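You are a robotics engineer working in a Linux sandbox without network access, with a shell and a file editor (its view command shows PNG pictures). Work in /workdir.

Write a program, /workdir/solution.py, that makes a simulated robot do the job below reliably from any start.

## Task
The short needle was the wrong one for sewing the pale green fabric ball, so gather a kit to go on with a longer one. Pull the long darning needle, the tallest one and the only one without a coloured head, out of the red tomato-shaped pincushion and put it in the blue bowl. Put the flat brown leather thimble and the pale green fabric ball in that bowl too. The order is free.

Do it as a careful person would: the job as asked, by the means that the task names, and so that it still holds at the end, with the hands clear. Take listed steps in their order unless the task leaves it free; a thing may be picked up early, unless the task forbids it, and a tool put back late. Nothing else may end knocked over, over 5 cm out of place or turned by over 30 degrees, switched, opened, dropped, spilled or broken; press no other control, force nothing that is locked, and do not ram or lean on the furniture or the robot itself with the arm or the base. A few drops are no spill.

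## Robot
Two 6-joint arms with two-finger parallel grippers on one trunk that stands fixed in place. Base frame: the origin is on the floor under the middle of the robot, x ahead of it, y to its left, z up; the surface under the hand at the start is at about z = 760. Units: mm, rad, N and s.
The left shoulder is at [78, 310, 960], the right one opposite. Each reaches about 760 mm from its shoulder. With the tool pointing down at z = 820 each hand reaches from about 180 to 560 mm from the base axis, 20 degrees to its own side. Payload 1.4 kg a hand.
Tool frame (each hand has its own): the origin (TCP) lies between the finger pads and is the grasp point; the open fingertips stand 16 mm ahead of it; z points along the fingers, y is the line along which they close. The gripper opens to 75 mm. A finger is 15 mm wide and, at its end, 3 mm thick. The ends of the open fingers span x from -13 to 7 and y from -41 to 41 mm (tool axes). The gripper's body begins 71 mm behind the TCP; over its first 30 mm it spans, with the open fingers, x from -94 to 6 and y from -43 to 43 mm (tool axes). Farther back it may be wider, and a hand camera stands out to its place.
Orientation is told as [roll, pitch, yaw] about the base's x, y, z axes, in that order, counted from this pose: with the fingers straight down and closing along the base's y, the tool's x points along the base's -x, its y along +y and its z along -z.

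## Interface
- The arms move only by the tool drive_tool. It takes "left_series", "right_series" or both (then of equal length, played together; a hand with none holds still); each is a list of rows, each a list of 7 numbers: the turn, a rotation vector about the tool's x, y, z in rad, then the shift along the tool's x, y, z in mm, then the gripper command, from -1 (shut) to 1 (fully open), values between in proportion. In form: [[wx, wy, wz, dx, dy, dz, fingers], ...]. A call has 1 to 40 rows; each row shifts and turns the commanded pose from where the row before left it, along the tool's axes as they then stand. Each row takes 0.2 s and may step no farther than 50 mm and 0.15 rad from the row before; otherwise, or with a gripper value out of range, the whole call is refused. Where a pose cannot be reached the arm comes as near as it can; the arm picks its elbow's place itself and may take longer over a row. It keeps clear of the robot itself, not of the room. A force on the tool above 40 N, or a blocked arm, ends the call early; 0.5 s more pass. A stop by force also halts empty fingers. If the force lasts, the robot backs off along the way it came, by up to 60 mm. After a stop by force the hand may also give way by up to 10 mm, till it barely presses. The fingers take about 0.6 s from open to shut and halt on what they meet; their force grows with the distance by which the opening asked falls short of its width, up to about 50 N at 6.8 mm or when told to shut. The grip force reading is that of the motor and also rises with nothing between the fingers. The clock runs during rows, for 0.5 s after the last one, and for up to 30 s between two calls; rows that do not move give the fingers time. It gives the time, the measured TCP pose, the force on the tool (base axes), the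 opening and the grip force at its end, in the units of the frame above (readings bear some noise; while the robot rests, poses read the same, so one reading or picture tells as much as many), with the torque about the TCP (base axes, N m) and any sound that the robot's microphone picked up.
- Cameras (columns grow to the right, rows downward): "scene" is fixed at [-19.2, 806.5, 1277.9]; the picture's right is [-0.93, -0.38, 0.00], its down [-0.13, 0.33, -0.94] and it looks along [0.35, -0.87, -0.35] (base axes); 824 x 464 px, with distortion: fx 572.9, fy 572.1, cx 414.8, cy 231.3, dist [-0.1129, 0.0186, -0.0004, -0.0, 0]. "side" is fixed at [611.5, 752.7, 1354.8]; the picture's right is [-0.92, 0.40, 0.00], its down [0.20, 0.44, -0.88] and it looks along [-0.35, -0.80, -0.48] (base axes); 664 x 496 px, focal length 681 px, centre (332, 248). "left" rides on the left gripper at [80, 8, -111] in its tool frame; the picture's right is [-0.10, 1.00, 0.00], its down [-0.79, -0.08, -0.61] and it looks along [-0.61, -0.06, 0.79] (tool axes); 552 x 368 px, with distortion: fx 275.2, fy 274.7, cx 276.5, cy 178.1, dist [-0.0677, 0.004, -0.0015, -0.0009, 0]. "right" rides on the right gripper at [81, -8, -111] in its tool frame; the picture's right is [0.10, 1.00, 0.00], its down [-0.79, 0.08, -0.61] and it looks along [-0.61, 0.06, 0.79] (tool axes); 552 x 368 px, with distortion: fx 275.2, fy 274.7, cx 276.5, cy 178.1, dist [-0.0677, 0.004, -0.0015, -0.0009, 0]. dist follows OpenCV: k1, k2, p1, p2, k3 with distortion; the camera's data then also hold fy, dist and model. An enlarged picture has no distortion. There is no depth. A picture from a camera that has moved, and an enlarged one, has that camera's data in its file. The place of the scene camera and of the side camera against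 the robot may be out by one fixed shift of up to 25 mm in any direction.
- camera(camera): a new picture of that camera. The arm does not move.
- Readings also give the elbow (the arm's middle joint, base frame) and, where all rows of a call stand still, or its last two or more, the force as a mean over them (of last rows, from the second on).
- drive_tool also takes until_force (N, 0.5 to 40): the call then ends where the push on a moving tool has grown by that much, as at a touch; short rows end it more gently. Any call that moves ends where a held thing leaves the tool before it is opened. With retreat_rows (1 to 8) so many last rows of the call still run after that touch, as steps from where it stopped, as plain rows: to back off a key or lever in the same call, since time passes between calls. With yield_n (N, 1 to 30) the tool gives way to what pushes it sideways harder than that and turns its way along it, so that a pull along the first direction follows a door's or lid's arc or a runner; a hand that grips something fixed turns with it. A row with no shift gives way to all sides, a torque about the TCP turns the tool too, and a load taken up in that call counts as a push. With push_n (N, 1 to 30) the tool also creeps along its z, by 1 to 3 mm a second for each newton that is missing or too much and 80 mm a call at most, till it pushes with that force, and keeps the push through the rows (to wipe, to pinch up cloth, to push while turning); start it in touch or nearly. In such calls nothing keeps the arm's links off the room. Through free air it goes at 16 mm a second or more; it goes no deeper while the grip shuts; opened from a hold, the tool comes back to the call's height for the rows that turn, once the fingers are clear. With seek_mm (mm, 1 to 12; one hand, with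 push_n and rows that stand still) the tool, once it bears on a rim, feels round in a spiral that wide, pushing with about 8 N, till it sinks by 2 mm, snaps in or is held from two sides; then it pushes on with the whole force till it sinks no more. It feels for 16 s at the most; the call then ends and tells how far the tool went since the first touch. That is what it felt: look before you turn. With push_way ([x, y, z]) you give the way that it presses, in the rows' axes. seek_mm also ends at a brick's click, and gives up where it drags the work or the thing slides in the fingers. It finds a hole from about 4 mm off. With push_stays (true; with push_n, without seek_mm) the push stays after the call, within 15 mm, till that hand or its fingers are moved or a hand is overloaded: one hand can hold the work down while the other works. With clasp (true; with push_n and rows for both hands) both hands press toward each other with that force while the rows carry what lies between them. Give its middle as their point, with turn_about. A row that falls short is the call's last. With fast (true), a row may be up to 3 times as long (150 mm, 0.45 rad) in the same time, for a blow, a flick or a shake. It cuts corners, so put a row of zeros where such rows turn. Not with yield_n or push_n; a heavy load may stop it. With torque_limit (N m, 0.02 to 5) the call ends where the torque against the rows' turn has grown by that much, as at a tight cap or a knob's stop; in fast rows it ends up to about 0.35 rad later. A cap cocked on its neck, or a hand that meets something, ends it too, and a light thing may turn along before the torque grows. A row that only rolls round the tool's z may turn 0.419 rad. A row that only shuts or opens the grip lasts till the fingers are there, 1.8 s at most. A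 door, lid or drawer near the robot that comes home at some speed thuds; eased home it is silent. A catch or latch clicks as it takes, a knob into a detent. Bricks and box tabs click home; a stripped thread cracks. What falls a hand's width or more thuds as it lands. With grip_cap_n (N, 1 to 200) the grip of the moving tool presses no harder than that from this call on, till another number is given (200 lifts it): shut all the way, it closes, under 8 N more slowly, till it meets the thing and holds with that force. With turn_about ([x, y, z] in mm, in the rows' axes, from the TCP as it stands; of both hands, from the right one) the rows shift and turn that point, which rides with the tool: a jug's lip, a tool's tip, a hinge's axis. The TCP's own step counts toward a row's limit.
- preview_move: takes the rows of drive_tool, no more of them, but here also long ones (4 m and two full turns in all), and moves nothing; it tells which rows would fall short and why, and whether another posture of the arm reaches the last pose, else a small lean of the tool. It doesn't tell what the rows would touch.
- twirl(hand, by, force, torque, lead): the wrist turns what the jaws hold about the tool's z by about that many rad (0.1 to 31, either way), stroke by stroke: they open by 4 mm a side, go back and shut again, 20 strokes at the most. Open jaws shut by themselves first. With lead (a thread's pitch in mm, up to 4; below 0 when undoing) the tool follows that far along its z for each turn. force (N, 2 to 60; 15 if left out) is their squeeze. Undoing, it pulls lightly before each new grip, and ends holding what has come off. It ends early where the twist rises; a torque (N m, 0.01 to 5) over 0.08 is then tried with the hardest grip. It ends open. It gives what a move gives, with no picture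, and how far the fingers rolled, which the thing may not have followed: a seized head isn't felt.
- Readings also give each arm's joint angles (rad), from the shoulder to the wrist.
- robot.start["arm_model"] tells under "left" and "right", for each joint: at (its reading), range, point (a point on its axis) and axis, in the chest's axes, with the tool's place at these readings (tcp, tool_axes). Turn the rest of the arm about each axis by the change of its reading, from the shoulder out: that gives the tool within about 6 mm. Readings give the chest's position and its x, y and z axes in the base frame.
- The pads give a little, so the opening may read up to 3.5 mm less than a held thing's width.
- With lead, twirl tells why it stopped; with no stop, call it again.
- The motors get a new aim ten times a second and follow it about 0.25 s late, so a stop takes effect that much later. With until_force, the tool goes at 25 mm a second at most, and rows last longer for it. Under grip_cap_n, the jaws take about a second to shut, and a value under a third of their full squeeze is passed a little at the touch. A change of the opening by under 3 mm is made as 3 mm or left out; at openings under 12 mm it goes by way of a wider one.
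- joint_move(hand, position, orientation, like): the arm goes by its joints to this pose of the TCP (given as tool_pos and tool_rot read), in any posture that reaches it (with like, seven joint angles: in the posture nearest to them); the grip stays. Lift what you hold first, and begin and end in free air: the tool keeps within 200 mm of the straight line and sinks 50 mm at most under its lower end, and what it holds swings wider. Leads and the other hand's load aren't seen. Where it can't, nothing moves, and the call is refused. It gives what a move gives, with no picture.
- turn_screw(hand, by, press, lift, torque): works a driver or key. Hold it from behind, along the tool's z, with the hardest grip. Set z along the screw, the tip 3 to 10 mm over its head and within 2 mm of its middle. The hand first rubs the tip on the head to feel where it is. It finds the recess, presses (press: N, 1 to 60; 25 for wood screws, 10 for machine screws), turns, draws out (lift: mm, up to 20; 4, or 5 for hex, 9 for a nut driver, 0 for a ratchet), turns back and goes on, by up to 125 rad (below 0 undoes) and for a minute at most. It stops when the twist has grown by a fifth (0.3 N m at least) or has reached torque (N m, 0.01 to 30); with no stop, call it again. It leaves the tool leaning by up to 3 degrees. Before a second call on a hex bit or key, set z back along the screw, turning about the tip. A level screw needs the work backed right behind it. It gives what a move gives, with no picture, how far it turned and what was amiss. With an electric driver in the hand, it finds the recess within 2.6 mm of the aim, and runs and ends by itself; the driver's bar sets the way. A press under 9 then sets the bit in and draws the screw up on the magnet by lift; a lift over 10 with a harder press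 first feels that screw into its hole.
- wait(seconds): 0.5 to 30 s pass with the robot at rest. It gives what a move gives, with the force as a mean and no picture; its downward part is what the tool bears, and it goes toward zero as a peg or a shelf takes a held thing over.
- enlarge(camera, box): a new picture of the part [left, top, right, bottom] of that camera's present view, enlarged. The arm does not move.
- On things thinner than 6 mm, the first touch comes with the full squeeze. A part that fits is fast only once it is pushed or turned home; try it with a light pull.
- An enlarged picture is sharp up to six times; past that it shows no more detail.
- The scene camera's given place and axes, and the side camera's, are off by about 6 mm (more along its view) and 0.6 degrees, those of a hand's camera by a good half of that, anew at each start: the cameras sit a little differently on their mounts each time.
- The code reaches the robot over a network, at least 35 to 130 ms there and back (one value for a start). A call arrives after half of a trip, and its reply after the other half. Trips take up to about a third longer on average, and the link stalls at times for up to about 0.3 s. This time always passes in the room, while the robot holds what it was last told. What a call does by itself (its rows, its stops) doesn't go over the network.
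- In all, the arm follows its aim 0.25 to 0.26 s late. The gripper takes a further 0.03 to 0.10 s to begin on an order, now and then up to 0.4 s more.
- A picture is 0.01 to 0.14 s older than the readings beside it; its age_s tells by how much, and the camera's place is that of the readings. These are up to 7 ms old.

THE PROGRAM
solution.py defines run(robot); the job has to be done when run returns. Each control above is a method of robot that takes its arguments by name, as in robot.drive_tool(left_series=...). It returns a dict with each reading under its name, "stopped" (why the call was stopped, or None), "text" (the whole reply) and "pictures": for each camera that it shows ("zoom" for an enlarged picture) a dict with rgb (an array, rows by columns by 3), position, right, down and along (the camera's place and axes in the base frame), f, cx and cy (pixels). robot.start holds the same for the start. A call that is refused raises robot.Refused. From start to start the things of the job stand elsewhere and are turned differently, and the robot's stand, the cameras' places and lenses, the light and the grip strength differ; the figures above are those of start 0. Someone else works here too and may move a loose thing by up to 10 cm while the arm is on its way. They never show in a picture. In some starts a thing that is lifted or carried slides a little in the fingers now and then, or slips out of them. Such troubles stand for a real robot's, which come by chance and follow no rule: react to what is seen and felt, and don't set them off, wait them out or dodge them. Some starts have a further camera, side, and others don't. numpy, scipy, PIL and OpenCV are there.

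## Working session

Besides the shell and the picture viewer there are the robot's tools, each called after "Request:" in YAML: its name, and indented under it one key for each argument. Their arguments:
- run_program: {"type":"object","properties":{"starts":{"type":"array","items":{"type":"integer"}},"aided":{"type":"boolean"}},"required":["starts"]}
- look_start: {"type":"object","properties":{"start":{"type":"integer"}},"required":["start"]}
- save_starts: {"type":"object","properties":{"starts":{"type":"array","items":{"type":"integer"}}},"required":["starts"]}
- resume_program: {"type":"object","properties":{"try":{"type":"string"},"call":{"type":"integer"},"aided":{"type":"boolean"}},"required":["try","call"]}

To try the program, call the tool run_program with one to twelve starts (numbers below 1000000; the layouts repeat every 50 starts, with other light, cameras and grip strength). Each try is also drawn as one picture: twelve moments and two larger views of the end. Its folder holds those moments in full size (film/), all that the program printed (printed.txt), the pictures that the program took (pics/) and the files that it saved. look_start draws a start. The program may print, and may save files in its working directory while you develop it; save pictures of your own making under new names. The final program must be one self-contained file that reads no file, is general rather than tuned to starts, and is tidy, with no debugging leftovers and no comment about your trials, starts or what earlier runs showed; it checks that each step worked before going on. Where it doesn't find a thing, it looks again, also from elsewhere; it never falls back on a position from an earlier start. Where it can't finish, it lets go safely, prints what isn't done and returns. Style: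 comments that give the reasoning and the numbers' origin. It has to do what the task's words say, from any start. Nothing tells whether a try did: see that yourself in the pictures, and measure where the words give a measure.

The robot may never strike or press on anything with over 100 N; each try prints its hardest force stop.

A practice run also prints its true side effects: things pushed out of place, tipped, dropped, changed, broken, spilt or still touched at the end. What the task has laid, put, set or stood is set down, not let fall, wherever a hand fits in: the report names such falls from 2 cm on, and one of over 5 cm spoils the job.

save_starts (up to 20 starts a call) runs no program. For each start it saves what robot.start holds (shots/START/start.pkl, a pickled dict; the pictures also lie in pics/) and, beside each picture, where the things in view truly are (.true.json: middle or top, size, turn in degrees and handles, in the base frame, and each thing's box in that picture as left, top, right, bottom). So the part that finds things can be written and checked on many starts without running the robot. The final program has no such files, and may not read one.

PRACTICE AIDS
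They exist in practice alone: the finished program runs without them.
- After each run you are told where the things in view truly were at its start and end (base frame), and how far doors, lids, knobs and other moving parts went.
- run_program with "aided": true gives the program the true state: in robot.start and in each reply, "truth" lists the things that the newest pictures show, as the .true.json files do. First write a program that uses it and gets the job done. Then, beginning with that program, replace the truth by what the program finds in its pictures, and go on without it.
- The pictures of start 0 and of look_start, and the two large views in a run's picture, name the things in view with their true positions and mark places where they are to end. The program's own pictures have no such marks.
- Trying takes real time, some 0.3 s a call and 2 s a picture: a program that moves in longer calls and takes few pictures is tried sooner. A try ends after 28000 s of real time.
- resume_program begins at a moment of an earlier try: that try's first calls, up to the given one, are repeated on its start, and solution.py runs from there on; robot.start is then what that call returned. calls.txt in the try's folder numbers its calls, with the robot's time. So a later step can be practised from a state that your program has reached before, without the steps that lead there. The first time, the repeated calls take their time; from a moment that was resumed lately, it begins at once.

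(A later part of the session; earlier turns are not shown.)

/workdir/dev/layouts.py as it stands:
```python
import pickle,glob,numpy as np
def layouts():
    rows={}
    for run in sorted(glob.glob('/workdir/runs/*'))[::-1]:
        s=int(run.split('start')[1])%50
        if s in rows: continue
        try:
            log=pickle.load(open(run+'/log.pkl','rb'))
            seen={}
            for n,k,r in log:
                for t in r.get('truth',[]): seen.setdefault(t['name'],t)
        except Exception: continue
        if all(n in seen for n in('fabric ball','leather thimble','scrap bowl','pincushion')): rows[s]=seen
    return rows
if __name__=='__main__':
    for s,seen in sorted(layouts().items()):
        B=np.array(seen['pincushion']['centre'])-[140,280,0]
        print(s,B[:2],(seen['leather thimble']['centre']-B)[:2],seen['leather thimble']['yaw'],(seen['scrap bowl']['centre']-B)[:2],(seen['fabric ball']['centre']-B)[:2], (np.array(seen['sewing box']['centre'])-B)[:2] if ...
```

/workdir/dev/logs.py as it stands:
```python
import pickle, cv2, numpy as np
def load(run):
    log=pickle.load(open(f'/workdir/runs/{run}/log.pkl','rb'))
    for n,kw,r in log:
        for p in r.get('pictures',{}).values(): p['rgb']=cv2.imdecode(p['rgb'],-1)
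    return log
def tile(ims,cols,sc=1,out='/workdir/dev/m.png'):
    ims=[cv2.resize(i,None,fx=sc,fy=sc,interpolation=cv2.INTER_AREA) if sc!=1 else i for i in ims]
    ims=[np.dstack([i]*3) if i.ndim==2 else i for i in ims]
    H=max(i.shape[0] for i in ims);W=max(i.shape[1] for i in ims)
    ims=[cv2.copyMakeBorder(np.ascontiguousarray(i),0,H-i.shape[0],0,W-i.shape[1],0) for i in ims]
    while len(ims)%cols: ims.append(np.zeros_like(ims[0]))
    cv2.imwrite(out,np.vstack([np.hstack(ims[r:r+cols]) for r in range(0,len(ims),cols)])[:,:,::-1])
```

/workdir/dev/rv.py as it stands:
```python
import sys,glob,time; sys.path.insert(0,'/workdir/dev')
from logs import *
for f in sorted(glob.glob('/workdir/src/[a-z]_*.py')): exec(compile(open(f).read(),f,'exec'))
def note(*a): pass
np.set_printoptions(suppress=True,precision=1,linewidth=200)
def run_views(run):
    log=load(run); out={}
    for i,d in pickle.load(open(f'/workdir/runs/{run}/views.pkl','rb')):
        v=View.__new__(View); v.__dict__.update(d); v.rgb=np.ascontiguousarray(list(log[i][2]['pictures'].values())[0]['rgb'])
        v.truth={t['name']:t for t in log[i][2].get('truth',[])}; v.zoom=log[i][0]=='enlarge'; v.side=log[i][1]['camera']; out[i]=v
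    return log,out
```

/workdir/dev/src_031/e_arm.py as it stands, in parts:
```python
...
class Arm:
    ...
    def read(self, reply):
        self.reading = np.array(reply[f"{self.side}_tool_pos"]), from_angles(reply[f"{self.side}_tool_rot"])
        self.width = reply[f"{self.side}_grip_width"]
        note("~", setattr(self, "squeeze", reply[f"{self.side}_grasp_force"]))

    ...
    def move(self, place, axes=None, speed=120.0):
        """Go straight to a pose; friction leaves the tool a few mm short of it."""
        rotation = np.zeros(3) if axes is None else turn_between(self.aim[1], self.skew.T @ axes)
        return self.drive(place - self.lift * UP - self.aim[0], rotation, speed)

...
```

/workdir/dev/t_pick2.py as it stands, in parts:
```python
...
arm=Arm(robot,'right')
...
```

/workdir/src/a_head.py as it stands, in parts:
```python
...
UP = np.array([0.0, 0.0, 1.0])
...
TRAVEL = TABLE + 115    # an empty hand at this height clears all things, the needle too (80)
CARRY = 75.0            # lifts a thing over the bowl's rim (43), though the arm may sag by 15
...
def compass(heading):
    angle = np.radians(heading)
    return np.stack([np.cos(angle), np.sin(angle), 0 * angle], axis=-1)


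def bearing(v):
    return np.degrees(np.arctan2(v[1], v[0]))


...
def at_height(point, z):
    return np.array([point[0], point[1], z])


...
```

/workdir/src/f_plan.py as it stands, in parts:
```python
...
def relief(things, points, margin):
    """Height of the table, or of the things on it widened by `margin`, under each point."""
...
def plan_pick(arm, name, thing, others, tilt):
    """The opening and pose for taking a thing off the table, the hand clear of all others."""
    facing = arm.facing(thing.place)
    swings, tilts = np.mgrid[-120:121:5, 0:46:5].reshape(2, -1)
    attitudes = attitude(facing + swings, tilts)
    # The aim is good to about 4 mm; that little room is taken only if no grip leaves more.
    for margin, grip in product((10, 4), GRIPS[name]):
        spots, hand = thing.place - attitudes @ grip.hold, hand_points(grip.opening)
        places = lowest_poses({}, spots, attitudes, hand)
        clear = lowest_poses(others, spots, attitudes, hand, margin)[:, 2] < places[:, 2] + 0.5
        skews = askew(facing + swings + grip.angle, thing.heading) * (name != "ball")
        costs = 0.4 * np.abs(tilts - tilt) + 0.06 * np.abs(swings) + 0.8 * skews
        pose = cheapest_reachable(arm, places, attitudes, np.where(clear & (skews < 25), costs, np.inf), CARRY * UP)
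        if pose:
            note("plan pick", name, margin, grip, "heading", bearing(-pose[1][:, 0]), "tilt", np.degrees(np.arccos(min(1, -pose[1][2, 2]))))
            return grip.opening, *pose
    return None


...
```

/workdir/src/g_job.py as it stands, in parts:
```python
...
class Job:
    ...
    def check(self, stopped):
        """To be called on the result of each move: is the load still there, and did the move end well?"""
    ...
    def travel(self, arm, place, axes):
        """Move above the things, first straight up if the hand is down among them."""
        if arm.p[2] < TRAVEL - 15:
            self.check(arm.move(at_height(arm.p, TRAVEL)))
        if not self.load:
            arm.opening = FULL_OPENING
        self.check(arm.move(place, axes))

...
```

```bash
cd /workdir && cat src/g_job.py; cat dev/exp_near.py
```

```text
# ------------------------------------------------------------------------------ the job

# Places to look from, for the left hand (the right one mirrors them): x, y, z, heading, tilt.
# The survey's three face the quilt alike and lie well apart, as the calibration needs.
SURVEY = (300, 170, 1000, -10, 10), (380, 150, 970, -10, 25), (350, 40, 980, -20, 20)
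NEARER_QUILT = (440, 130, 960, -10, 35), (420, 10, 970, -25, 35)
SEARCH = ((240, 190, 950, -10, 0), (260, 30, 950, -35, 0), (320, 320, 950, 0, 10),
          (430, 240, 930, 0, 25), (430, 60, 930, -25, 30))
PARK = 270, 400, 990, 0, 0
CLEARLY = 0.3           # a finder's score for a thing seen from close by; look-alikes stay below
ATTEMPTS = 6

Load = namedtuple("Load", "arm name outline")       # a held thing; the outline is in the tool frame


def best_sightings(name, views):
    """Different places where the views show a thing, the best agreed first."""
    seen = [list(FINDERS[name](view)) for view in views]

    def agreement(sighting):
        return sighting.score * (1 + sighting.whole) + sum(
            max((s.score for s in others if apart(s.place, sighting.place) < 20), default=0) for others in seen)

    return distinct(sum(seen, []), agreement)


def needle_shows(arm, outline, asides=(0,)):
    """Whether the needle stands out from the fingertips, at one of these distances from their middle."""
    needle = arm.p + outline @ arm.R.T
    root, point = needle[np.abs(outline[:, 0] - TIP_X - 3).argmin()], needle[-1]
    view = arm.look_closely((root + point) / 2, 45)
    roots = root + np.outer(asides, arm.R[:, 1])
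    clearness = [find_shaft(view, start, start + 0.7 * (point - root), arm.R[:, 1], play=3)[0] for start in roots]
    note("in hand", clearness)
    return max(clearness) > 0.5


class Job:
    def __init__(self, robot):
        self.arms = [Arm(robot, side) for side in ("left", "right")]
        self.things = {}            # the latest sighting of each thing, by name
        self.load = None
        self.misses = 0             # grips in a row that came up empty
        self.needle_drawn = False   # set once the needle has been seen in the fingers
        # One camera hardly tells how far off the needle is, so each miss is followed by
        # a try deeper or shallower; the pads take an error of about 10 either way.
        self.needle_depths = cycle((0, 9, -9))

    # -------------------------------------------------------------------------- getting about

    def check(self, stopped):
        """To be called on the result of each move: is the load still there, and did the move end well?"""
        if self.load:
            arm, name, outline = self.load
            # The fingers read shut on the needle. But a move stops where a load leaves, so look then.
            held = (not stopped or needle_shows(arm, outline)) if name == "needle" else arm.width > EMPTY
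            if not held:
                self.load = None
                self.things[name] = Sighting(at_height(arm.p, TABLE + BULK[name][1]))
                raise Trouble(f"the {name} is not in the fingers")
        if stopped:
            raise Trouble(stopped)

    def travel(self, arm, place, axes):
        """Move above the things, first straight up if the hand is down among them."""
        if arm.p[2] < TRAVEL - 15:
            self.check(arm.move(at_height(arm.p, TRAVEL)))
        if not self.load:
            arm.opening = FULL_OPENING
        self.check(arm.move(place, axes))

    def visit(self, arm, x, y, z, heading, tilt):
        self.travel(arm, np.array([x, y * arm.outward, z]), attitude(heading * arm.outward, tilt))

    def park(self, arm):
        if not arm.parked:
            self.visit(arm, *PARK)
            arm.parked = True

    def take_turn(self, arm):
        """Make way for this arm, and calibrate it if it has not worked yet."""
        for other in self.arms:
            if other is not arm:
                self.park(other)
        if not arm.calibrated:
            self.calibrate(arm)

    def look_from(self, arm, outlooks):
        views = []
        for outlook in outlooks:
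            self.visit(arm, *outlook)
            views.append(arm.look())
        return views

    def calibrate(self, arm):
        """Measure the errors of the camera's mount and of the readings, and note what is in view."""
        views = self.look_from(arm, SURVEY)
        offset = find_camera_offset(views)
        if offset is not None:
            arm.camera_place = arm.camera_place + offset
            for view in views:
                view.eye = view.eye + view.tool @ offset
        if not arm.recalibrate(views, doubt_degrees=4, doubt_height=8):
            views = views[1:] + self.look_from(arm, NEARER_QUILT)
            arm.recalibrate(views, doubt_degrees=4, doubt_height=8)
        note("offset", offset)
        arm.calibrated = True
        for name in FINDERS:
            found = best_sightings(name, views)
            note("survey", name, [(s.place, s.score) for s in found[:3]])
            if found and found[0].score > 0.5 and name not in self.things:
                self.things[name] = found[0]

    def handiest(self, *places):
        """The loaded arm, or else the one with the shorter way to the farthest of these places."""
        if self.load:
            return self.load.arm
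        return min(self.arms, key=lambda arm: max(apart(place, arm.pivots[0]) for place in places))

    # -------------------------------------------------------------------------- finding

    def sight(self, view, name, near):
        """Note a thing if the view shows it clearly near a place."""
        found = [s for s in best_sightings(name, [view]) if apart(s.place, near) < 140]
        note("sight", name, [(s.place, s.score, s.heading, s.whole) for s in found[:3]])
        found = next((s for s in found if s.score > CLEARLY), None)
        if found:
            self.things[name] = found
        return found

    def size_up(self, view, name, near):
        """Sight a thing, and the neighbours of one that is to be picked up.

        The room between them is known well only from one picture of both.
        """
        found = self.sight(view, name, near)
        if found and name in GRIPS:
            for other in FINDERS.keys() - {name}:
                self.sight(view, other, found.place)
        return found

    def inspect(self, arm, name, place):
        """Look at a place from close above, and again if the thing lies off to one side."""
        for _ in range(3):
            pose = plan_look(arm, place)
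            if pose is None:
                return None
            self.take_turn(arm)
            self.travel(arm, *pose)
            thing = self.size_up(arm.look(), name, place)
            if thing is None or (thing.whole and apart(thing.place, place) < 35):
                break
            place = thing.place
        return thing

    def leads(self, name):
        """Places worth a close look: where the thing was last, then what wider searches show."""
        if name in self.things:
            yield self.things[name].place
        # A load stays well inside the table's edge, where the survey's places are.
        for outlooks, arm in [(SURVEY, self.load.arm)] if self.load else product((SURVEY, SEARCH), self.arms[::-1]):
            self.take_turn(arm)
            yield from (s.place for s in best_sightings(name, self.look_from(arm, outlooks))[:2])

    def locate(self, name):
        """Find a thing; returns the arm that is to deal with it, now above it."""
        for place in self.leads(name):
            arm = self.handiest(place, self.things["bowl"].place) if "bowl" in self.things else self.handiest(place)
            if self.inspect(arm, name, place):
                return arm
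        raise Missing(f"the {name} is nowhere to be seen")

    def others(self, *names):
        return {name: thing for name, thing in self.things.items() if name not in names}

    def in_bowl(self, arm, name):
        """Look into the bowl for a thing."""
        if not self.inspect(arm, "bowl", self.things["bowl"].place):
            arm = self.locate("bowl")
        bowl = self.things["bowl"].place
        if name == "needle":
            floor = at_height(bowl, TABLE + BOWL_SECTION[1][0] + 1)
            found = find_lying_needle(arm.look_closely(floor, 75), floor, 40)
        else:
            found = find_in_bowl(arm.look(), bowl, name)
        if found:
            self.things[name] = found
        return found is not None

    # -------------------------------------------------------------------------- taking

    def aim_at(self, arm, name, tilt):
        """Bring the hand over a thing on the table, turned to take it; returns the opening and pose for that."""
        for _ in range(4):
            thing = self.things[name]
            plan = plan_pick(arm, name, thing, self.others(name), tilt)
            if plan is None:
                raise Trouble(f"the hand cannot get at the {name}")
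            opening, place, axes = plan
            self.travel(arm, at_height(place, TRAVEL), axes)
            self.check(arm.move(place + CARRY * UP, speed=60))
            # Seen with the hand already turned, most of the readings' error drops out of the aim.
            seen = self.size_up(arm.look(), name, thing.place)
            if seen is None:
                raise Trouble(f"the {name} is no longer where it was")
            if seen.whole and apart(seen.place, thing.place) < 15 and askew(seen.heading, thing.heading) < 15:
                return opening, place + seen.place - thing.place, axes
        raise Trouble(f"the pictures disagree on where the {name} lies")

    def centre_on(self, arm, name, place, axes):
        """Sink to just above the thing and correct the sideways aim; returns the place to go down to.

        If the thing seems to wander sideways as the hand sinks, the hand has a roll that its
        readings don't show. Left alone, that would put one finger on the thing.
        """
        far, high = self.things[name], arm.p[2]
        self.check(arm.move(place + 28 * UP, speed=50))
        near = self.sight(arm.look(), name, far.place)
        if near is None:        # the fingers may hide it
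            return place
        if apart(near.place, far.place) > 20:
            raise Trouble(f"the {name} is no longer where it was")
        across = axes[:, 1]
        wander = (near.place - far.place) @ across
        roll = np.clip(wander / (arm.p[2] - high), -0.14, 0.14)
        arm.skew = turn(roll * np.cross(UP, across)) @ arm.skew
        aside = (wander - roll * (arm.p[2] - near.place[2])) * across
        note("centre", name, "wander", wander, "roll", np.degrees(roll), "aside", aside @ across, "along", (near.place - far.place) @ axes[:, 0], high - arm.p[2])
        self.things[name] = far._replace(place=far.place + aside)
        self.check(arm.move(place + aside + 28 * UP, axes, speed=30))
        return place + aside

    def grasp(self, arm, name):
        """Close the fingers on a thing, their tips standing on the table; returns where the TCP is for that."""
        # Plumb fingers get deepest beside a low thing, but their flare needs room. After
        # a miss they lean further, in case it came down on something that isn't known.
        tilt = (0 if self.things[name].in_the_open else UPRIGHT) + 12 * (self.misses % 3)
        note("tilt", name, tilt)
        lift = arm.lift
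        for _ in range(3):
            opening, place, axes = self.aim_at(arm, name, tilt)
            arm.grip(opening)
            place = self.centre_on(arm, name, place, axes)
            self.check(arm.creep(place + HEIGHT_DOUBT * UP, 2.0) or arm.touch_down(place[2] - HEIGHT_DOUBT))
            note("touch", name, arm.p - place)
            # The table gives a truer height than the pictures. A wrong height has also put the
            # aim out, by three quarters as much, so after a large correction aim again.
            error = np.clip(place[2] - arm.p[2], -HEIGHT_DOUBT, HEIGHT_DOUBT)
            arm.lift += error
            if abs(error) < 7:
                arm.grip(0.0)
                break
        note("grip", name, arm.width, arm.squeeze, arm.p - place)
        if not EMPTY < arm.width < opening - 10:
            arm.lift = lift         # what the hand stood on may not have been the table
            self.misses += 1
            arm.grip(opening)
            raise Trouble(f"the fingers did not close on the {name}")
        self.misses = 0
        return place

    def pick_up(self, arm, name):
        """Take a thing off the table, and see that it has come along."""
        place = self.grasp(arm, name)
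        thing, bowl = self.things.pop(name), self.things["bowl"].place
        outline = outline_of(name, thing)
        self.load = Load(arm, name, (outline - place) @ arm.R)
        under_rim = BOWL_RADIUS + 5 - apart(outline, bowl).min()
        if under_rim > 0:       # out sideways first, or it would lift the bowl
            self.check(arm.drive(under_rim * compass(bearing(thing.place - bowl)) + 12 * UP, speed=30))
        self.check(arm.move(arm.p + CARRY * UP, speed=50))
        if any(s.score > CLEARLY and apart(s.place, thing.place) < 20 for s in FINDERS[name](arm.look())):
            self.lower(place)
            self.release(place)
            raise Trouble(f"the fingers had taken something other than the {name}")

    def measure_needle(self, arm):
        """The standing needle's top and direction, from enlarged pictures taken 50 mm apart."""
        cushion = self.things["pincushion"].place
        heading = arm.facing(cushion)
        middle, views = at_height(cushion, TRAVEL + 10) - 20 * compass(heading), []
        for aside in (50, 0, -50):
            self.travel(arm, middle + aside * compass(heading + 90), attitude(heading, 30))
            views.append(arm.look_closely(cushion + 30 * UP, 70))
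        levelled = arm.recalibrate(views, doubt_degrees=2, doubt_height=6)
        needle = find_standing_needle(views, cushion)
        if needle is None:
            raise Trouble("the pictures show no needle in the pincushion")
        top, up = needle
        note("needle", top, up)
        # All distances are as wrong as the steps between the pictures, by up to 8 %.
        # The needle's height over the cloth is the better yardstick, unless it has been moved.
        scale = (NEEDLE_TOP - CLOTH) / (top[2] - CLOTH)
        if levelled and abs(scale - 1) < 0.12:
            top = views[1].eye + scale * (top - views[1].eye)
            arm.lift += NEEDLE_TOP - top[2]
            top = at_height(top, NEEDLE_TOP)
        note("scaled", top, arm.lift)
        return top, up

    def pull_needle(self, arm):
        """Take the needle by its top and draw it out along its own line."""
        top, up = self.measure_needle(arm)
        pose = plan_needle_grip(arm, top, up, self.others("pincushion"))
        if pose is None:
            raise Trouble("the needle is out of reach")
        place, axes = pose
        self.travel(arm, place + 55 * up, axes)
        arm.opening = NEEDLE_OPENING
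        self.check(arm.move(place + 28 * up, speed=30))
        # One more look, now from the side and with the hand turned as it will grip.
        view = arm.look_closely(top - 5 * up, 45)
        clearness, end = find_shaft(view, top - 28 * up, top - 4 * up, view.axes[:, 0], play=10)
        note("shaft", clearness, (end - top) @ axes, "tilt", np.degrees(np.arccos(-axes[2, 2])), bearing(axes[:, 2]))
        if clearness < 0.5 or np.linalg.norm(end - top) > 14:
            raise Trouble("the needle is no longer where it was")
        end = end + next(self.needle_depths) * unit(end - view.eye)
        place = place + end - top
        self.check(arm.drive(place + 8 * up - arm.p, speed=30) or arm.creep(place, 1.2))
        note("at needle", (arm.p - place) @ axes)
        arm.grip(0.0, FULL_SQUEEZE)
        note("squeeze", arm.squeeze)
        outline = (end - np.linspace(0, NEEDLE_LENGTH, 7)[:, None] * up - arm.p) @ arm.R * [1, 0, 1]
        stopped = arm.drive((PULL + 10) * up, speed=25)         # 10 go into turning the friction round
        if stopped or not needle_shows(arm, outline):
            arm.grip(NEEDLE_OPENING)
            raise Trouble(stopped or "the needle did not come with the fingers")
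        self.load, self.needle_drawn = Load(arm, "needle", outline), True
        note("pulled", (arm.p - place - PULL * up) @ axes, arm.squeeze)

    def take(self, name):
        if name != "needle":
            self.pick_up(self.locate(name), name)
        elif self.needle_drawn:
            raise Missing("the needle has fallen, and is too thin to be pinched off the table")
        else:
            self.pull_needle(self.locate("pincushion"))

    # -------------------------------------------------------------------------- putting

    def bring_over(self, middle):
        """Carry the load to just above the rim's height over a place; returns the pose to go down to."""
        arm, name, outline = self.load
        pose = plan_set_down(arm, outline, middle, self.things)
        if pose is None:
            return None
        place, axes = pose
        lowest = (np.vstack([outline, hand_points(arm.width)]) @ axes[2]).min()
        hover = at_height(place, TABLE + BOWL_DEPTH + OVER_RIM[name] - lowest)
        if arm.p[2] > hover[2] + 45:        # from over the pincushion: clear its pins first
            self.check(arm.move(at_height(hover, arm.p[2]), axes, speed=80))
        elif arm.p[2] < TABLE + CARRY - lowest - 20:
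            self.check(arm.move(at_height(arm.p, TABLE + CARRY - lowest), speed=50))
        self.check(arm.move(hover, axes, speed=80))
        return place

    def lower(self, place):
        """Go down to where the load is about to land."""
        arm = self.load.arm
        self.check(arm.move(place + 24 * UP, speed=40) or arm.drive(place + 12 * UP - arm.p, speed=30))

    def release(self, place):
        """Set the load down without pressing, which would tip the bowl; open a little and draw back."""
        arm, name, outline = self.load
        self.check(arm.drive(place + UP - arm.p, speed=20))
        note("down", name, arm.p - place, "middle z", (arm.p + arm.R @ outline.mean(axis=0))[2], arm.width, arm.squeeze)
        self.load = None
        self.things[name] = Sighting(at_height(arm.p + arm.R @ outline.mean(axis=0), TABLE + BULK[name][1]))
        arm.grip(arm.width + LET_GO)
        # The needle sinks into the soft pads and may stay in one; a light pinch frees it.
        for _ in range(3):
            if name != "needle" or not needle_shows(arm, outline, (-LET_GO / 2, LET_GO / 2)):
                break
            arm.grip(0.0, force=5)
            arm.grip(LET_GO)
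        self.check(arm.move(place + CARRY * UP, speed=50))

    def lay_aside(self):
        """Lay the load on free table, as near the middle as may be, where both hands reach."""
        spots = np.array([(x, y, TABLE) for y in sorted(range(-240, 241, 30), key=abs) for x in (420, 380)], float)
        for spot in spots[relief(self.things, spots, 60) == TABLE]:
            place = self.bring_over(spot)
            if place is not None:
                self.lower(place)
                return self.release(place)
        raise Trouble("there is no free place within reach")

    def put_in_bowl(self):
        """Carry the load to the bowl, following that if it has been moved, and set it down in it."""
        arm, name, _ = self.load
        for _ in range(4):
            bowl = self.things["bowl"]
            place = self.bring_over(bowl.place)
            if place is None:
                self.lay_aside()
                raise Trouble(f"the {arm.side} hand does not reach the bowl")
            view = arm.look()
            seen = self.sight(view, "bowl", bowl.place)
            if seen is None:
                self.locate("bowl")
            elif apart(seen.place, bowl.place) < 20:
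                # The rim's size tells the hand's height over it better than the readings do.
                rim = range_bowl(view, seen.place)
                note("rim", seen.place - rim)
                arm.lift += seen.place[2] - rim[2]
                self.things["bowl"] = seen = seen._replace(place=at_height(rim, seen.place[2]))
                place = place + seen.place - bowl.place
                note("set down", name, place - seen.place, "axes z", arm.R[:, 2], "x", arm.R[:, 0])
                self.lower(place)
                if bowl_shows(arm.look(), seen.place):
                    return self.release(place)
                self.check(arm.move(place + CARRY * UP, speed=50))
        raise Trouble("the bowl does not stay in its place")

    # -------------------------------------------------------------------------- the whole

    def try_to_bring(self, name):
        """Go on with one thing from wherever it is now, till it is seen in the bowl."""
        if not self.load:
            if "bowl" not in self.things:
                self.locate("bowl")
            bowl = self.things["bowl"].place
            near = name in self.things and apart(self.things[name].place, bowl) < 2 * BOWL_RADIUS
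            if near and self.in_bowl(self.handiest(bowl), name):
                return
            self.take(name)
        arm = self.load.arm
        self.put_in_bowl()
        if not self.in_bowl(arm, name):
            raise Trouble("it does not show in the bowl")

    def bring(self, name):
        """Get one thing into the bowl, starting over after each mishap; returns whether it is there."""
        searches = 0
        for attempt in range(ATTEMPTS):
            try:
                self.try_to_bring(name)
                return True
            except Trouble as trouble:
                print(f"{name}, attempt {attempt + 1}: {trouble}")
                note("TROUBLE", name, trouble)
                searches += isinstance(trouble, Missing)
                if searches == 2:
                    break
        if self.load:
            self.lay_aside()
        return False


def run(robot):
    job = Job(robot)
    job.take_turn(job.arms[0])
    # The needle goes first, to lie flat on the bowl's floor. One thing may be in
    # the way of another, so whatever is still missing gets a second round.
    missing = ["needle", "thimble", "ball"]
    for _ in range(2):
        missing = [name for name in missing if not job.bring(name)]
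    for arm in job.arms:
        job.park(arm)
    print(f"Not in the bowl: {', '.join(missing)}." if missing else "All three things are in the bowl.")

def _run(robot):
    job = Job(robot); arm = job.arms[1]; job.take_turn(arm)
    def truth(key): return [t for n, k, r in robot.log for t in r.get('truth', []) if key in t['name']][-1]
    rng = np.random.default_rng(int(abs(arm.first_picture['position'][0]) * 100))
    job.locate("bowl")
    for name, key, count in (("ball", "fabric ball", 3), ("thimble", "leather", 7)):
        for k in range(count + 1):
            t, b = truth(key), truth('bowl'); d = np.array(t['centre']) - b['centre']
            state = 'r %.0f az %.0f rel %.0f tilt %s' % (np.hypot(*d[:2]), bearing(d), askew(bearing(d), t['yaw']), t['tilt'])
            if np.hypot(*d[:2]) < 45: note('EXP', name, 'in bowl'); break
            try:
                job.load = None
                job.things[name] = Sighting(at_height(t['centre'], TABLE + BULK[name][1]))
                if not job.inspect(arm, name, job.things[name].place): raise Trouble('not seen')
                n0 = len(NOTES)
                job.pick_up(arm, name); b2 = truth('bowl')
                note('EXP', name, state, '-> width', arm.width, 'bowl moved', apart(b2['centre'], np.array(b['centre'])), [n[n.index('pick') + 5:] for n in NOTES[n0:] if 'plan pick' in n][-1])
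                if k == count:
                    job.put_in_bowl(); break
                b = np.array(truth('bowl')['centre']); az = rng.uniform(-140, -60)
                spot = b + rng.uniform(72, 84) * compass(az)
                axes = attitude(arm.facing(spot) + rng.uniform(-80, 80), 10)
                job.travel(arm, at_height(spot, 865), axes)
                for _ in range(2):
                    miss = (spot - truth(key)['centre']) * [1, 1, 0]
                    job.check(arm.drive(miss + (824 - arm.p[2]) * UP, speed=40))
                job.load = None; arm.grip(arm.width + 12); arm.move(at_height(arm.p, TRAVEL))
            except Trouble as e:
                note('EXP', name, state, 'TROUBLE', str(e)[:60], 'bowl moved', apart(truth('bowl')['centre'], np.array(b['centre'] if isinstance(b, dict) else b)))
```

```bash
cd /workdir && cat dev/pics.py; cat dev/ttruth.py; ls runs/034_start63 runs/034_start63/pics | head -40; python3 dev/calls.py 034_start73 74 92 | cut -c1-200
```

```text
import sys; sys.path.insert(0,'dev')
from logs import *
# pics.py cols scale run:i,j,k run:all ...
ims=[]
for a in sys.argv[3:]:
    run,w=a.split(':'); log=load(run)
    want=None if w=='all' else range(*map(int,w.split('-'))) if '-' in w else [int(x) for x in w.split(',')]
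    for i,(n,k,r) in enumerate(log):
        if i and r['pictures'] and (want is None or i in want):
            im=np.ascontiguousarray(list(r['pictures'].values())[0]['rgb']); cv2.putText(im,run.split('start')[1]+':'+str(i),(5,360),0,0.9,(255,255,0),2); ims.append(im)
tile(ims,int(sys.argv[1]),float(sys.argv[2]))
import sys,pickle,numpy as np
log=pickle.load(open(f'/workdir/runs/{sys.argv[1]}/log.pkl','rb'))
for i in range(int(sys.argv[2]),min(len(log),int(sys.argv[3])+1)):
    n,k,r=log[i]; t=[t for t in r.get('truth',[]) if 'leather' in t['name']]
    if n=='drive_tool': print(i,len(k.get('right_series',[])),r.get('right_tool_pos'),r.get('right_grip_width'),r.get('right_grasp_force'),t and (t[0]['centre'],t[0]['yaw'],t[0].get('tilt'),t[0].get('foot_top_z')),(r['stopped'] or '')[:40])
runs/034_start63:
calls.txt
film
film.png
log.pkl
notes.txt
pics
printed.txt
solution.py
views.pkl

runs/034_start63/pics:
000_left.json
000_left.png
000_right.json
000_right.png
000_scene.json
000_scene.png
000_side.json
000_side.png
004_right.json
004_right.png
008_right.json
008_right.png
011_right.json
011_right.png
016_left.json
016_left.png
020_left.json
020_left.png
023_left.json
023_left.png
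027_left.json
027_left.png
032_right.json
032_right.png
037_right.json
037_right.png
042_right.json
042_right.png
74 wait
75 camera
76 r 108.2 4 sum [0. 0. 0.] pos [356.8, -29.5, 855.1] F [-1.6, -1.7, 0.8] w 54.0 0.1 
77 r 110.0 6 sum [13.6  1.5 45.1] pos [357.2, -26.9, 810.6] F [-0.5, -0.3, 1.9] w 54.0 0.0 
78 wait
79 camera
80 r 112.2 2 sum [-0.   0.1  0. ] pos [357.2, -27.1, 810.5] F [-0.4, -0.2, 1.8] w 54.0 0.0 
81 r 113.5 4 sum [ 6.   3.5 14. ] pos [353.9, -28.8, 795.2] F [-0.7, 0.4, 2.1] w 54.0 0.1 
82 r 114.7 3 sum [2.7 0.  7.5] pos [353.3, -28.9, 787.1] F [0.4, -0.4, 2.0] w 54.0 0.0 
83 r 115.9 3 sum [2.7 0.  7.5] pos [353.4, -28.9, 778.8] F [0.3, -0.6, 1.6] w 54.0 0.0 
84 r 117.1 3 sum [2.7 0.  7.5] pos [353.6, -28.9, 777.7] F [-0.1, -1.3, 7.0] w 54.0 0.2 
85 r 118.3 3 sum [2.7 0.  7.5] pos [353.5, -28.9, 777.3] F [-2.5, -3.7, 10.9] w 54.0 0.6 
86 r 119.5 3 sum [ -5.1  -0.  -14.3] pos [353.6, -28.9, 778.2] F [-0.2, 0.1, 2.5] w 54.0 0.1 
87 r 123.3 4 sum [0. 0. 0.] pos [353.0, -28.7, 778.1] F [-1.0, -0.1, 2.4] w 24.0 15.8 
88 r 125.7 9 sum [-27.7  -2.6 -74.8] pos [350.3, -31.9, 845.0] F [0.3, 0.3, -2.8] w 23.6 16.5 
89 wait
90 camera
91 r 127.9 2 sum [ -5.4   3.1 -22.7] pos [347.1, -34.1, 868.9] F [-1.8, -1.6, -2.4] w 23.6 16.0 
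92 r 129.9 7 sum [-10.4 -52.7  13.9] pos [396.4, -3.4, 869.6] F [-4.0, -5.0, -1.4] w 23.6 16.6 
```

```bash
cd /workdir && python3 - <<'E'
import pickle,numpy as np
log=pickle.load(open('runs/034_start73/log.pkl','rb'))
for i,(n,k,r) in enumerate(log[:95]):
    t=[t for t in r.get('truth',[]) if 'bowl' in t['name']]
    if t and i>60: print(i,n,r.get('right_tool_pos'),t[0]['centre'])
E
python3 dev/pics.py 3 0.8 034_start63:176,180 034_start69:144,148,153,157 034_start73:335,339,344
```

```text
61 wait [378.0, -86.6, 844.6] [326.0, 58.0, 782.0]
62 camera None [326.0, 58.0, 782.0]
63 drive_tool [375.7, -88.8, 868.4] [326.0, 58.0, 782.0]
64 drive_tool [356.6, -16.9, 867.4] [326.0, 58.0, 782.0]
65 drive_tool [358.7, -11.0, 828.5] [326.0, 58.0, 782.0]
66 drive_tool [354.3, -15.1, 821.1] [326.0, 58.0, 782.0]
67 drive_tool [354.4, -15.0, 820.7] [326.0, 58.0, 782.0]
68 drive_tool [352.9, -18.4, 867.1] [326.0, 58.0, 782.0]
69 drive_tool [334.4, -39.3, 886.3] [326.0, 58.0, 782.0]
70 wait [334.4, -39.4, 886.3] [326.0, 58.0, 782.0]
71 camera None [326.0, 58.0, 782.0]
72 drive_tool [356.9, -29.7, 878.1] [326.0, 58.0, 782.0]
73 drive_tool [356.8, -29.5, 857.0] [376.0, 74.0, 782.0]
74 wait [356.8, -29.6, 857.0] [376.0, 74.0, 782.0]
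75 camera None [376.0, 74.0, 782.0]
76 drive_tool [356.8, -29.5, 855.1] [376.0, 74.0, 782.0]
77 drive_tool [357.2, -26.9, 810.6] [376.0, 74.0, 782.0]
78 wait [357.3, -27.0, 810.5] [376.0, 74.0, 782.0]
79 camera None [376.0, 74.0, 782.0]
80 drive_tool [357.2, -27.1, 810.5] [376.0, 74.0, 782.0]
81 drive_tool [353.9, -28.8, 795.2] [376.0, 74.0, 782.0]
82 drive_tool [353.3, -28.9, 787.1] [376.0, 74.0, 782.0]
83 drive_tool [353.4, -28.9, 778.8] [376.0, 74.0, 782.0]
84 drive_tool [353.6, -28.9, 777.7] [376.0, 74.0, 782.0]
85 drive_tool [353.5, -28.9, 777.3] [376.0, 74.0, 782.0]
86 drive_tool [353.6, -28.9, 778.2] [376.0, 74.0, 782.0]
87 drive_tool [353.0, -28.7, 778.1] [376.0, 74.0, 782.0]
88 drive_tool [350.3, -31.9, 845.0] [376.0, 74.0, 782.0]
89 wait [350.3, -31.8, 845.1] [376.0, 74.0, 782.0]
90 camera None [376.0, 74.0, 782.0]
91 drive_tool [347.1, -34.1, 868.9] [376.0, 74.0, 782.0]
92 drive_tool [396.4, -3.4, 869.6] [376.0, 74.0, 782.0]
93 drive_tool [400.8, 0.6, 829.0] [376.0, 74.0, 782.0]
94 drive_tool [398.4, -2.8, 822.0] [376.0, 74.0, 782.0]
```

View /workdir/dev/m.png

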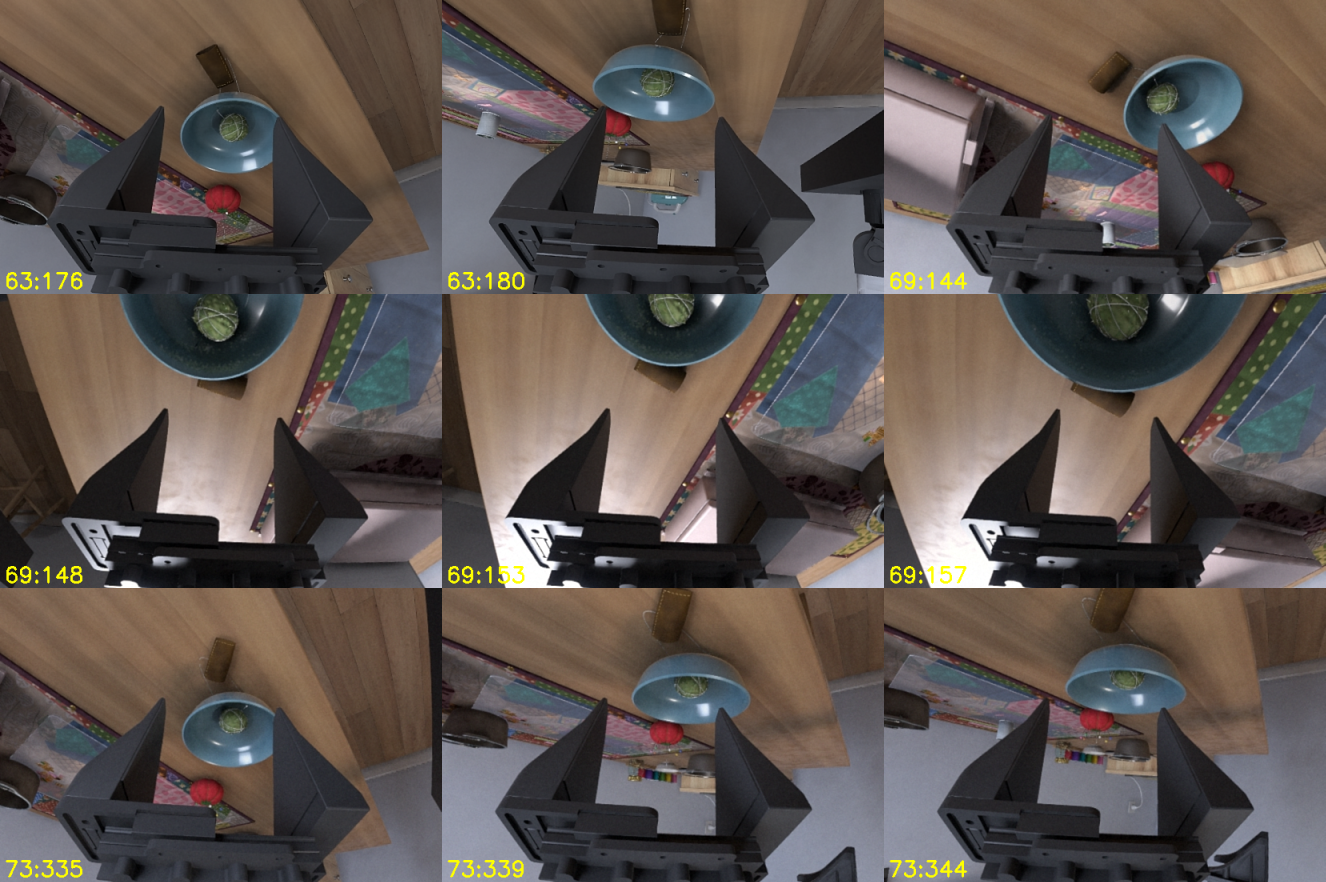

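```bash
cd /workdir && python3 - <<'E'
import re
p='src/f_plan.py'; s=open(p).read()
old='''        costs = 0.4 * np.abs(tilts - tilt) + 0.06 * np.abs(swings) + 0.8 * skews
'''
new='''        # The last looks must not go across the bowl, which would hide part of the thing.
        sight = np.linspace(thing.place, places + CARRY * UP + attitudes @ arm.camera_place, 40, axis=1)
        hidden = np.sum(relief(others, sight, 15) > sight[..., 2], axis=1)
        costs = 0.4 * np.abs(tilts - tilt) + 0.06 * np.abs(swings) + 0.8 * skews + 5 * hidden
'''
assert old in s; open(p,'w').write(s.replace(old,new))
p='src/g_job.py'; s=open(p).read()
old='''            self.travel(arm, at_height(place, TRAVEL), axes)
            self.check(arm.move(place + CARRY * UP, speed=60))
'''
new='''            # Tilted by over 25 degrees, the hand stays back a little to keep the thing in the picture.
            back = 110 * max(np.hypot(*axes[:2, 2]) - 0.4, 0) * compass(bearing(-axes[:, 0]))
            self.travel(arm, at_height(place - back, TRAVEL), axes)
            self.check(arm.move(place - back + CARRY * UP, speed=60))
'''
assert old in s; open(p,'w').write(s.replace(old,new))
E
cat dev/build.sh; cat dev/t_pick2.py | head -40
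```

```text
#!/bin/bash
# build.sh dev|final
cd /workdir
if [ "$1" = final ]; then cat src/[a-z]_*.py | grep -v '^ *note(' > solution.py; else cat src/[a-z]_*.py dev/tail.py > solution.py; fi
python3 -c "import ast;ast.parse(open('solution.py').read())" && wc -l solution.py
from rv import *
import rv, types
from layouts import layouts
log=load('032_start72'); robot=types.SimpleNamespace(start=log[0][2])
arm=Arm(robot,'right')
got=[]
def note(*a):
    if a[0]=='plan pick': got.append(a)
rv.note=note
for s,T in sorted(layouts().items()):
    S=lambda n,z=None: Sighting(at_height(T[n]['centre'],z or T[n]['centre'][2])*1.0,1,T[n]['yaw'])
    things={'bowl':S('scrap bowl',803),'thimble':S('leather thimble'),'ball':S('fabric ball'),'pincushion':S('pincushion')}
    out=[]
    for name,tilt in (('thimble',0),('ball',20)):
        got.clear(); th=things.pop(name); p=plan_pick(arm,name,th,things,tilt)
        out.append('None' if p is None else '%s m%d g%d swing %4.0f tilt %2.0f skew %2.0f'%(name,got[0][2],GRIPS[name].index(got[0][3]),(got[0][5]-arm.facing(th.place)+180)%360-180,got[0][7],askew(got[0][5],th.heading)*(name!='ball')))
    print(s,' | '.join(out))
```

```bash
cd /workdir && python3 dev/t_pick2.py 2>&1 | head -30; sed -i 's/("ball", "fabric ball", 3), ("thimble", "leather", 7)/("thimble", "leather", 8),/' dev/exp_near.py && dev/build.sh dev && cat dev/exp_near.py >> solution.py
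```

```text
0 thimble m10 g0 swing  -40 tilt  0 skew  2 | ball m10 g0 swing    0 tilt 20 skew  0
1 thimble m10 g0 swing  -70 tilt  0 skew  3 | ball m10 g0 swing    0 tilt 20 skew  0
2 thimble m10 g0 swing   25 tilt  0 skew  1 | ball m10 g0 swing    0 tilt 20 skew  0
3 thimble m10 g0 swing   60 tilt  0 skew  0 | ball m10 g0 swing    0 tilt 20 skew  0
4 thimble m10 g0 swing   70 tilt 25 skew  0 | ball m10 g0 swing    0 tilt 20 skew  0
5 thimble m10 g0 swing  -20 tilt 25 skew  0 | ball m10 g0 swing    0 tilt 20 skew  0
6 thimble m10 g0 swing  -80 tilt  0 skew  2 | ball m10 g0 swing    0 tilt 20 skew  0
7 thimble m10 g0 swing   30 tilt  0 skew  2 | ball m10 g0 swing    0 tilt 20 skew  0
8 thimble m10 g0 swing  -35 tilt  0 skew  2 | ball m10 g0 swing    0 tilt 20 skew  0
9 thimble m10 g0 swing   45 tilt  0 skew  2 | ball m10 g0 swing    0 tilt 20 skew  0
10 thimble m10 g0 swing -105 tilt  0 skew  1 | ball m10 g0 swing    0 tilt 20 skew  0
11 thimble m10 g0 swing  -90 tilt  0 skew  2 | ball m10 g0 swing    0 tilt 20 skew  0
12 thimble m10 g0 swing  -80 tilt  0 skew  0 | ball m10 g0 swing    0 tilt 20 skew  0
13 thimble m10 g0 swing  -30 tilt  0 skew  3 | ball m10 g0 swing    0 tilt 20 skew  0
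14 thimble m10 g0 swing  -75 tilt  0 skew  1 | ball m10 g0 swing    0 tilt 20 skew  0
15 thimble m10 g0 swing   55 tilt  0 skew  3 | ball m10 g0 swing    0 tilt 20 skew  0
16 thimble m10 g0 swing  -25 tilt  0 skew  0 | ball m10 g0 swing    0 tilt 20 skew  0
17 thimble m10 g0 swing   15 tilt  0 skew  2 | ball m10 g0 swing    0 tilt 20 skew  0
18 thimble m10 g0 swing   65 tilt  0 skew  1 | ball m10 g0 swing    0 tilt 20 skew  0
19 thimble m10 g0 swing  -80 tilt  0 skew  1 | ball m10 g0 swing    0 tilt 20 skew  0
20 thimble m10 g0 swing   40 tilt  0 skew  2 | ball m10 g0 swing    0 tilt 20 skew  0
21 thimble m10 g0 swing   60 tilt  0 skew  2 | ball m10 g0 swing    0 tilt 20 skew  0
22 thimble m10 g0 swing  -15 tilt 15 skew  1 | ball m10 g0 swing    0 tilt 20 skew  0
23 thimble m10 g0 swing   40 tilt  0 skew  2 | ball m10 g0 swing    0 tilt 20 skew  0
24 thimble m10 g0 swing  -70 tilt  0 skew  2 | ball m10 g0 swing    0 tilt 20 skew  0
25 thimble m10 g0 swing  -25 tilt  0 skew  0 | ball m10 g0 swing    0 tilt 20 skew  0
26 thimble m10 g0 swing  -15 tilt 20 skew  3 | ball m10 g0 swing    0 tilt 20 skew  0
27 thimble m10 g0 swing   70 tilt  0 skew  2 | ball m10 g0 swing    0 tilt 20 skew  0
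28 thimble m10 g0 swing    0 tilt  0 skew  2 | ball m10 g0 swing    0 tilt 20 skew  0
29 thimble m10 g0 swing  -70 tilt  0 skew  2 | ball m10 g0 swing    0 tilt 20 skew  0
1451 solution.py
```

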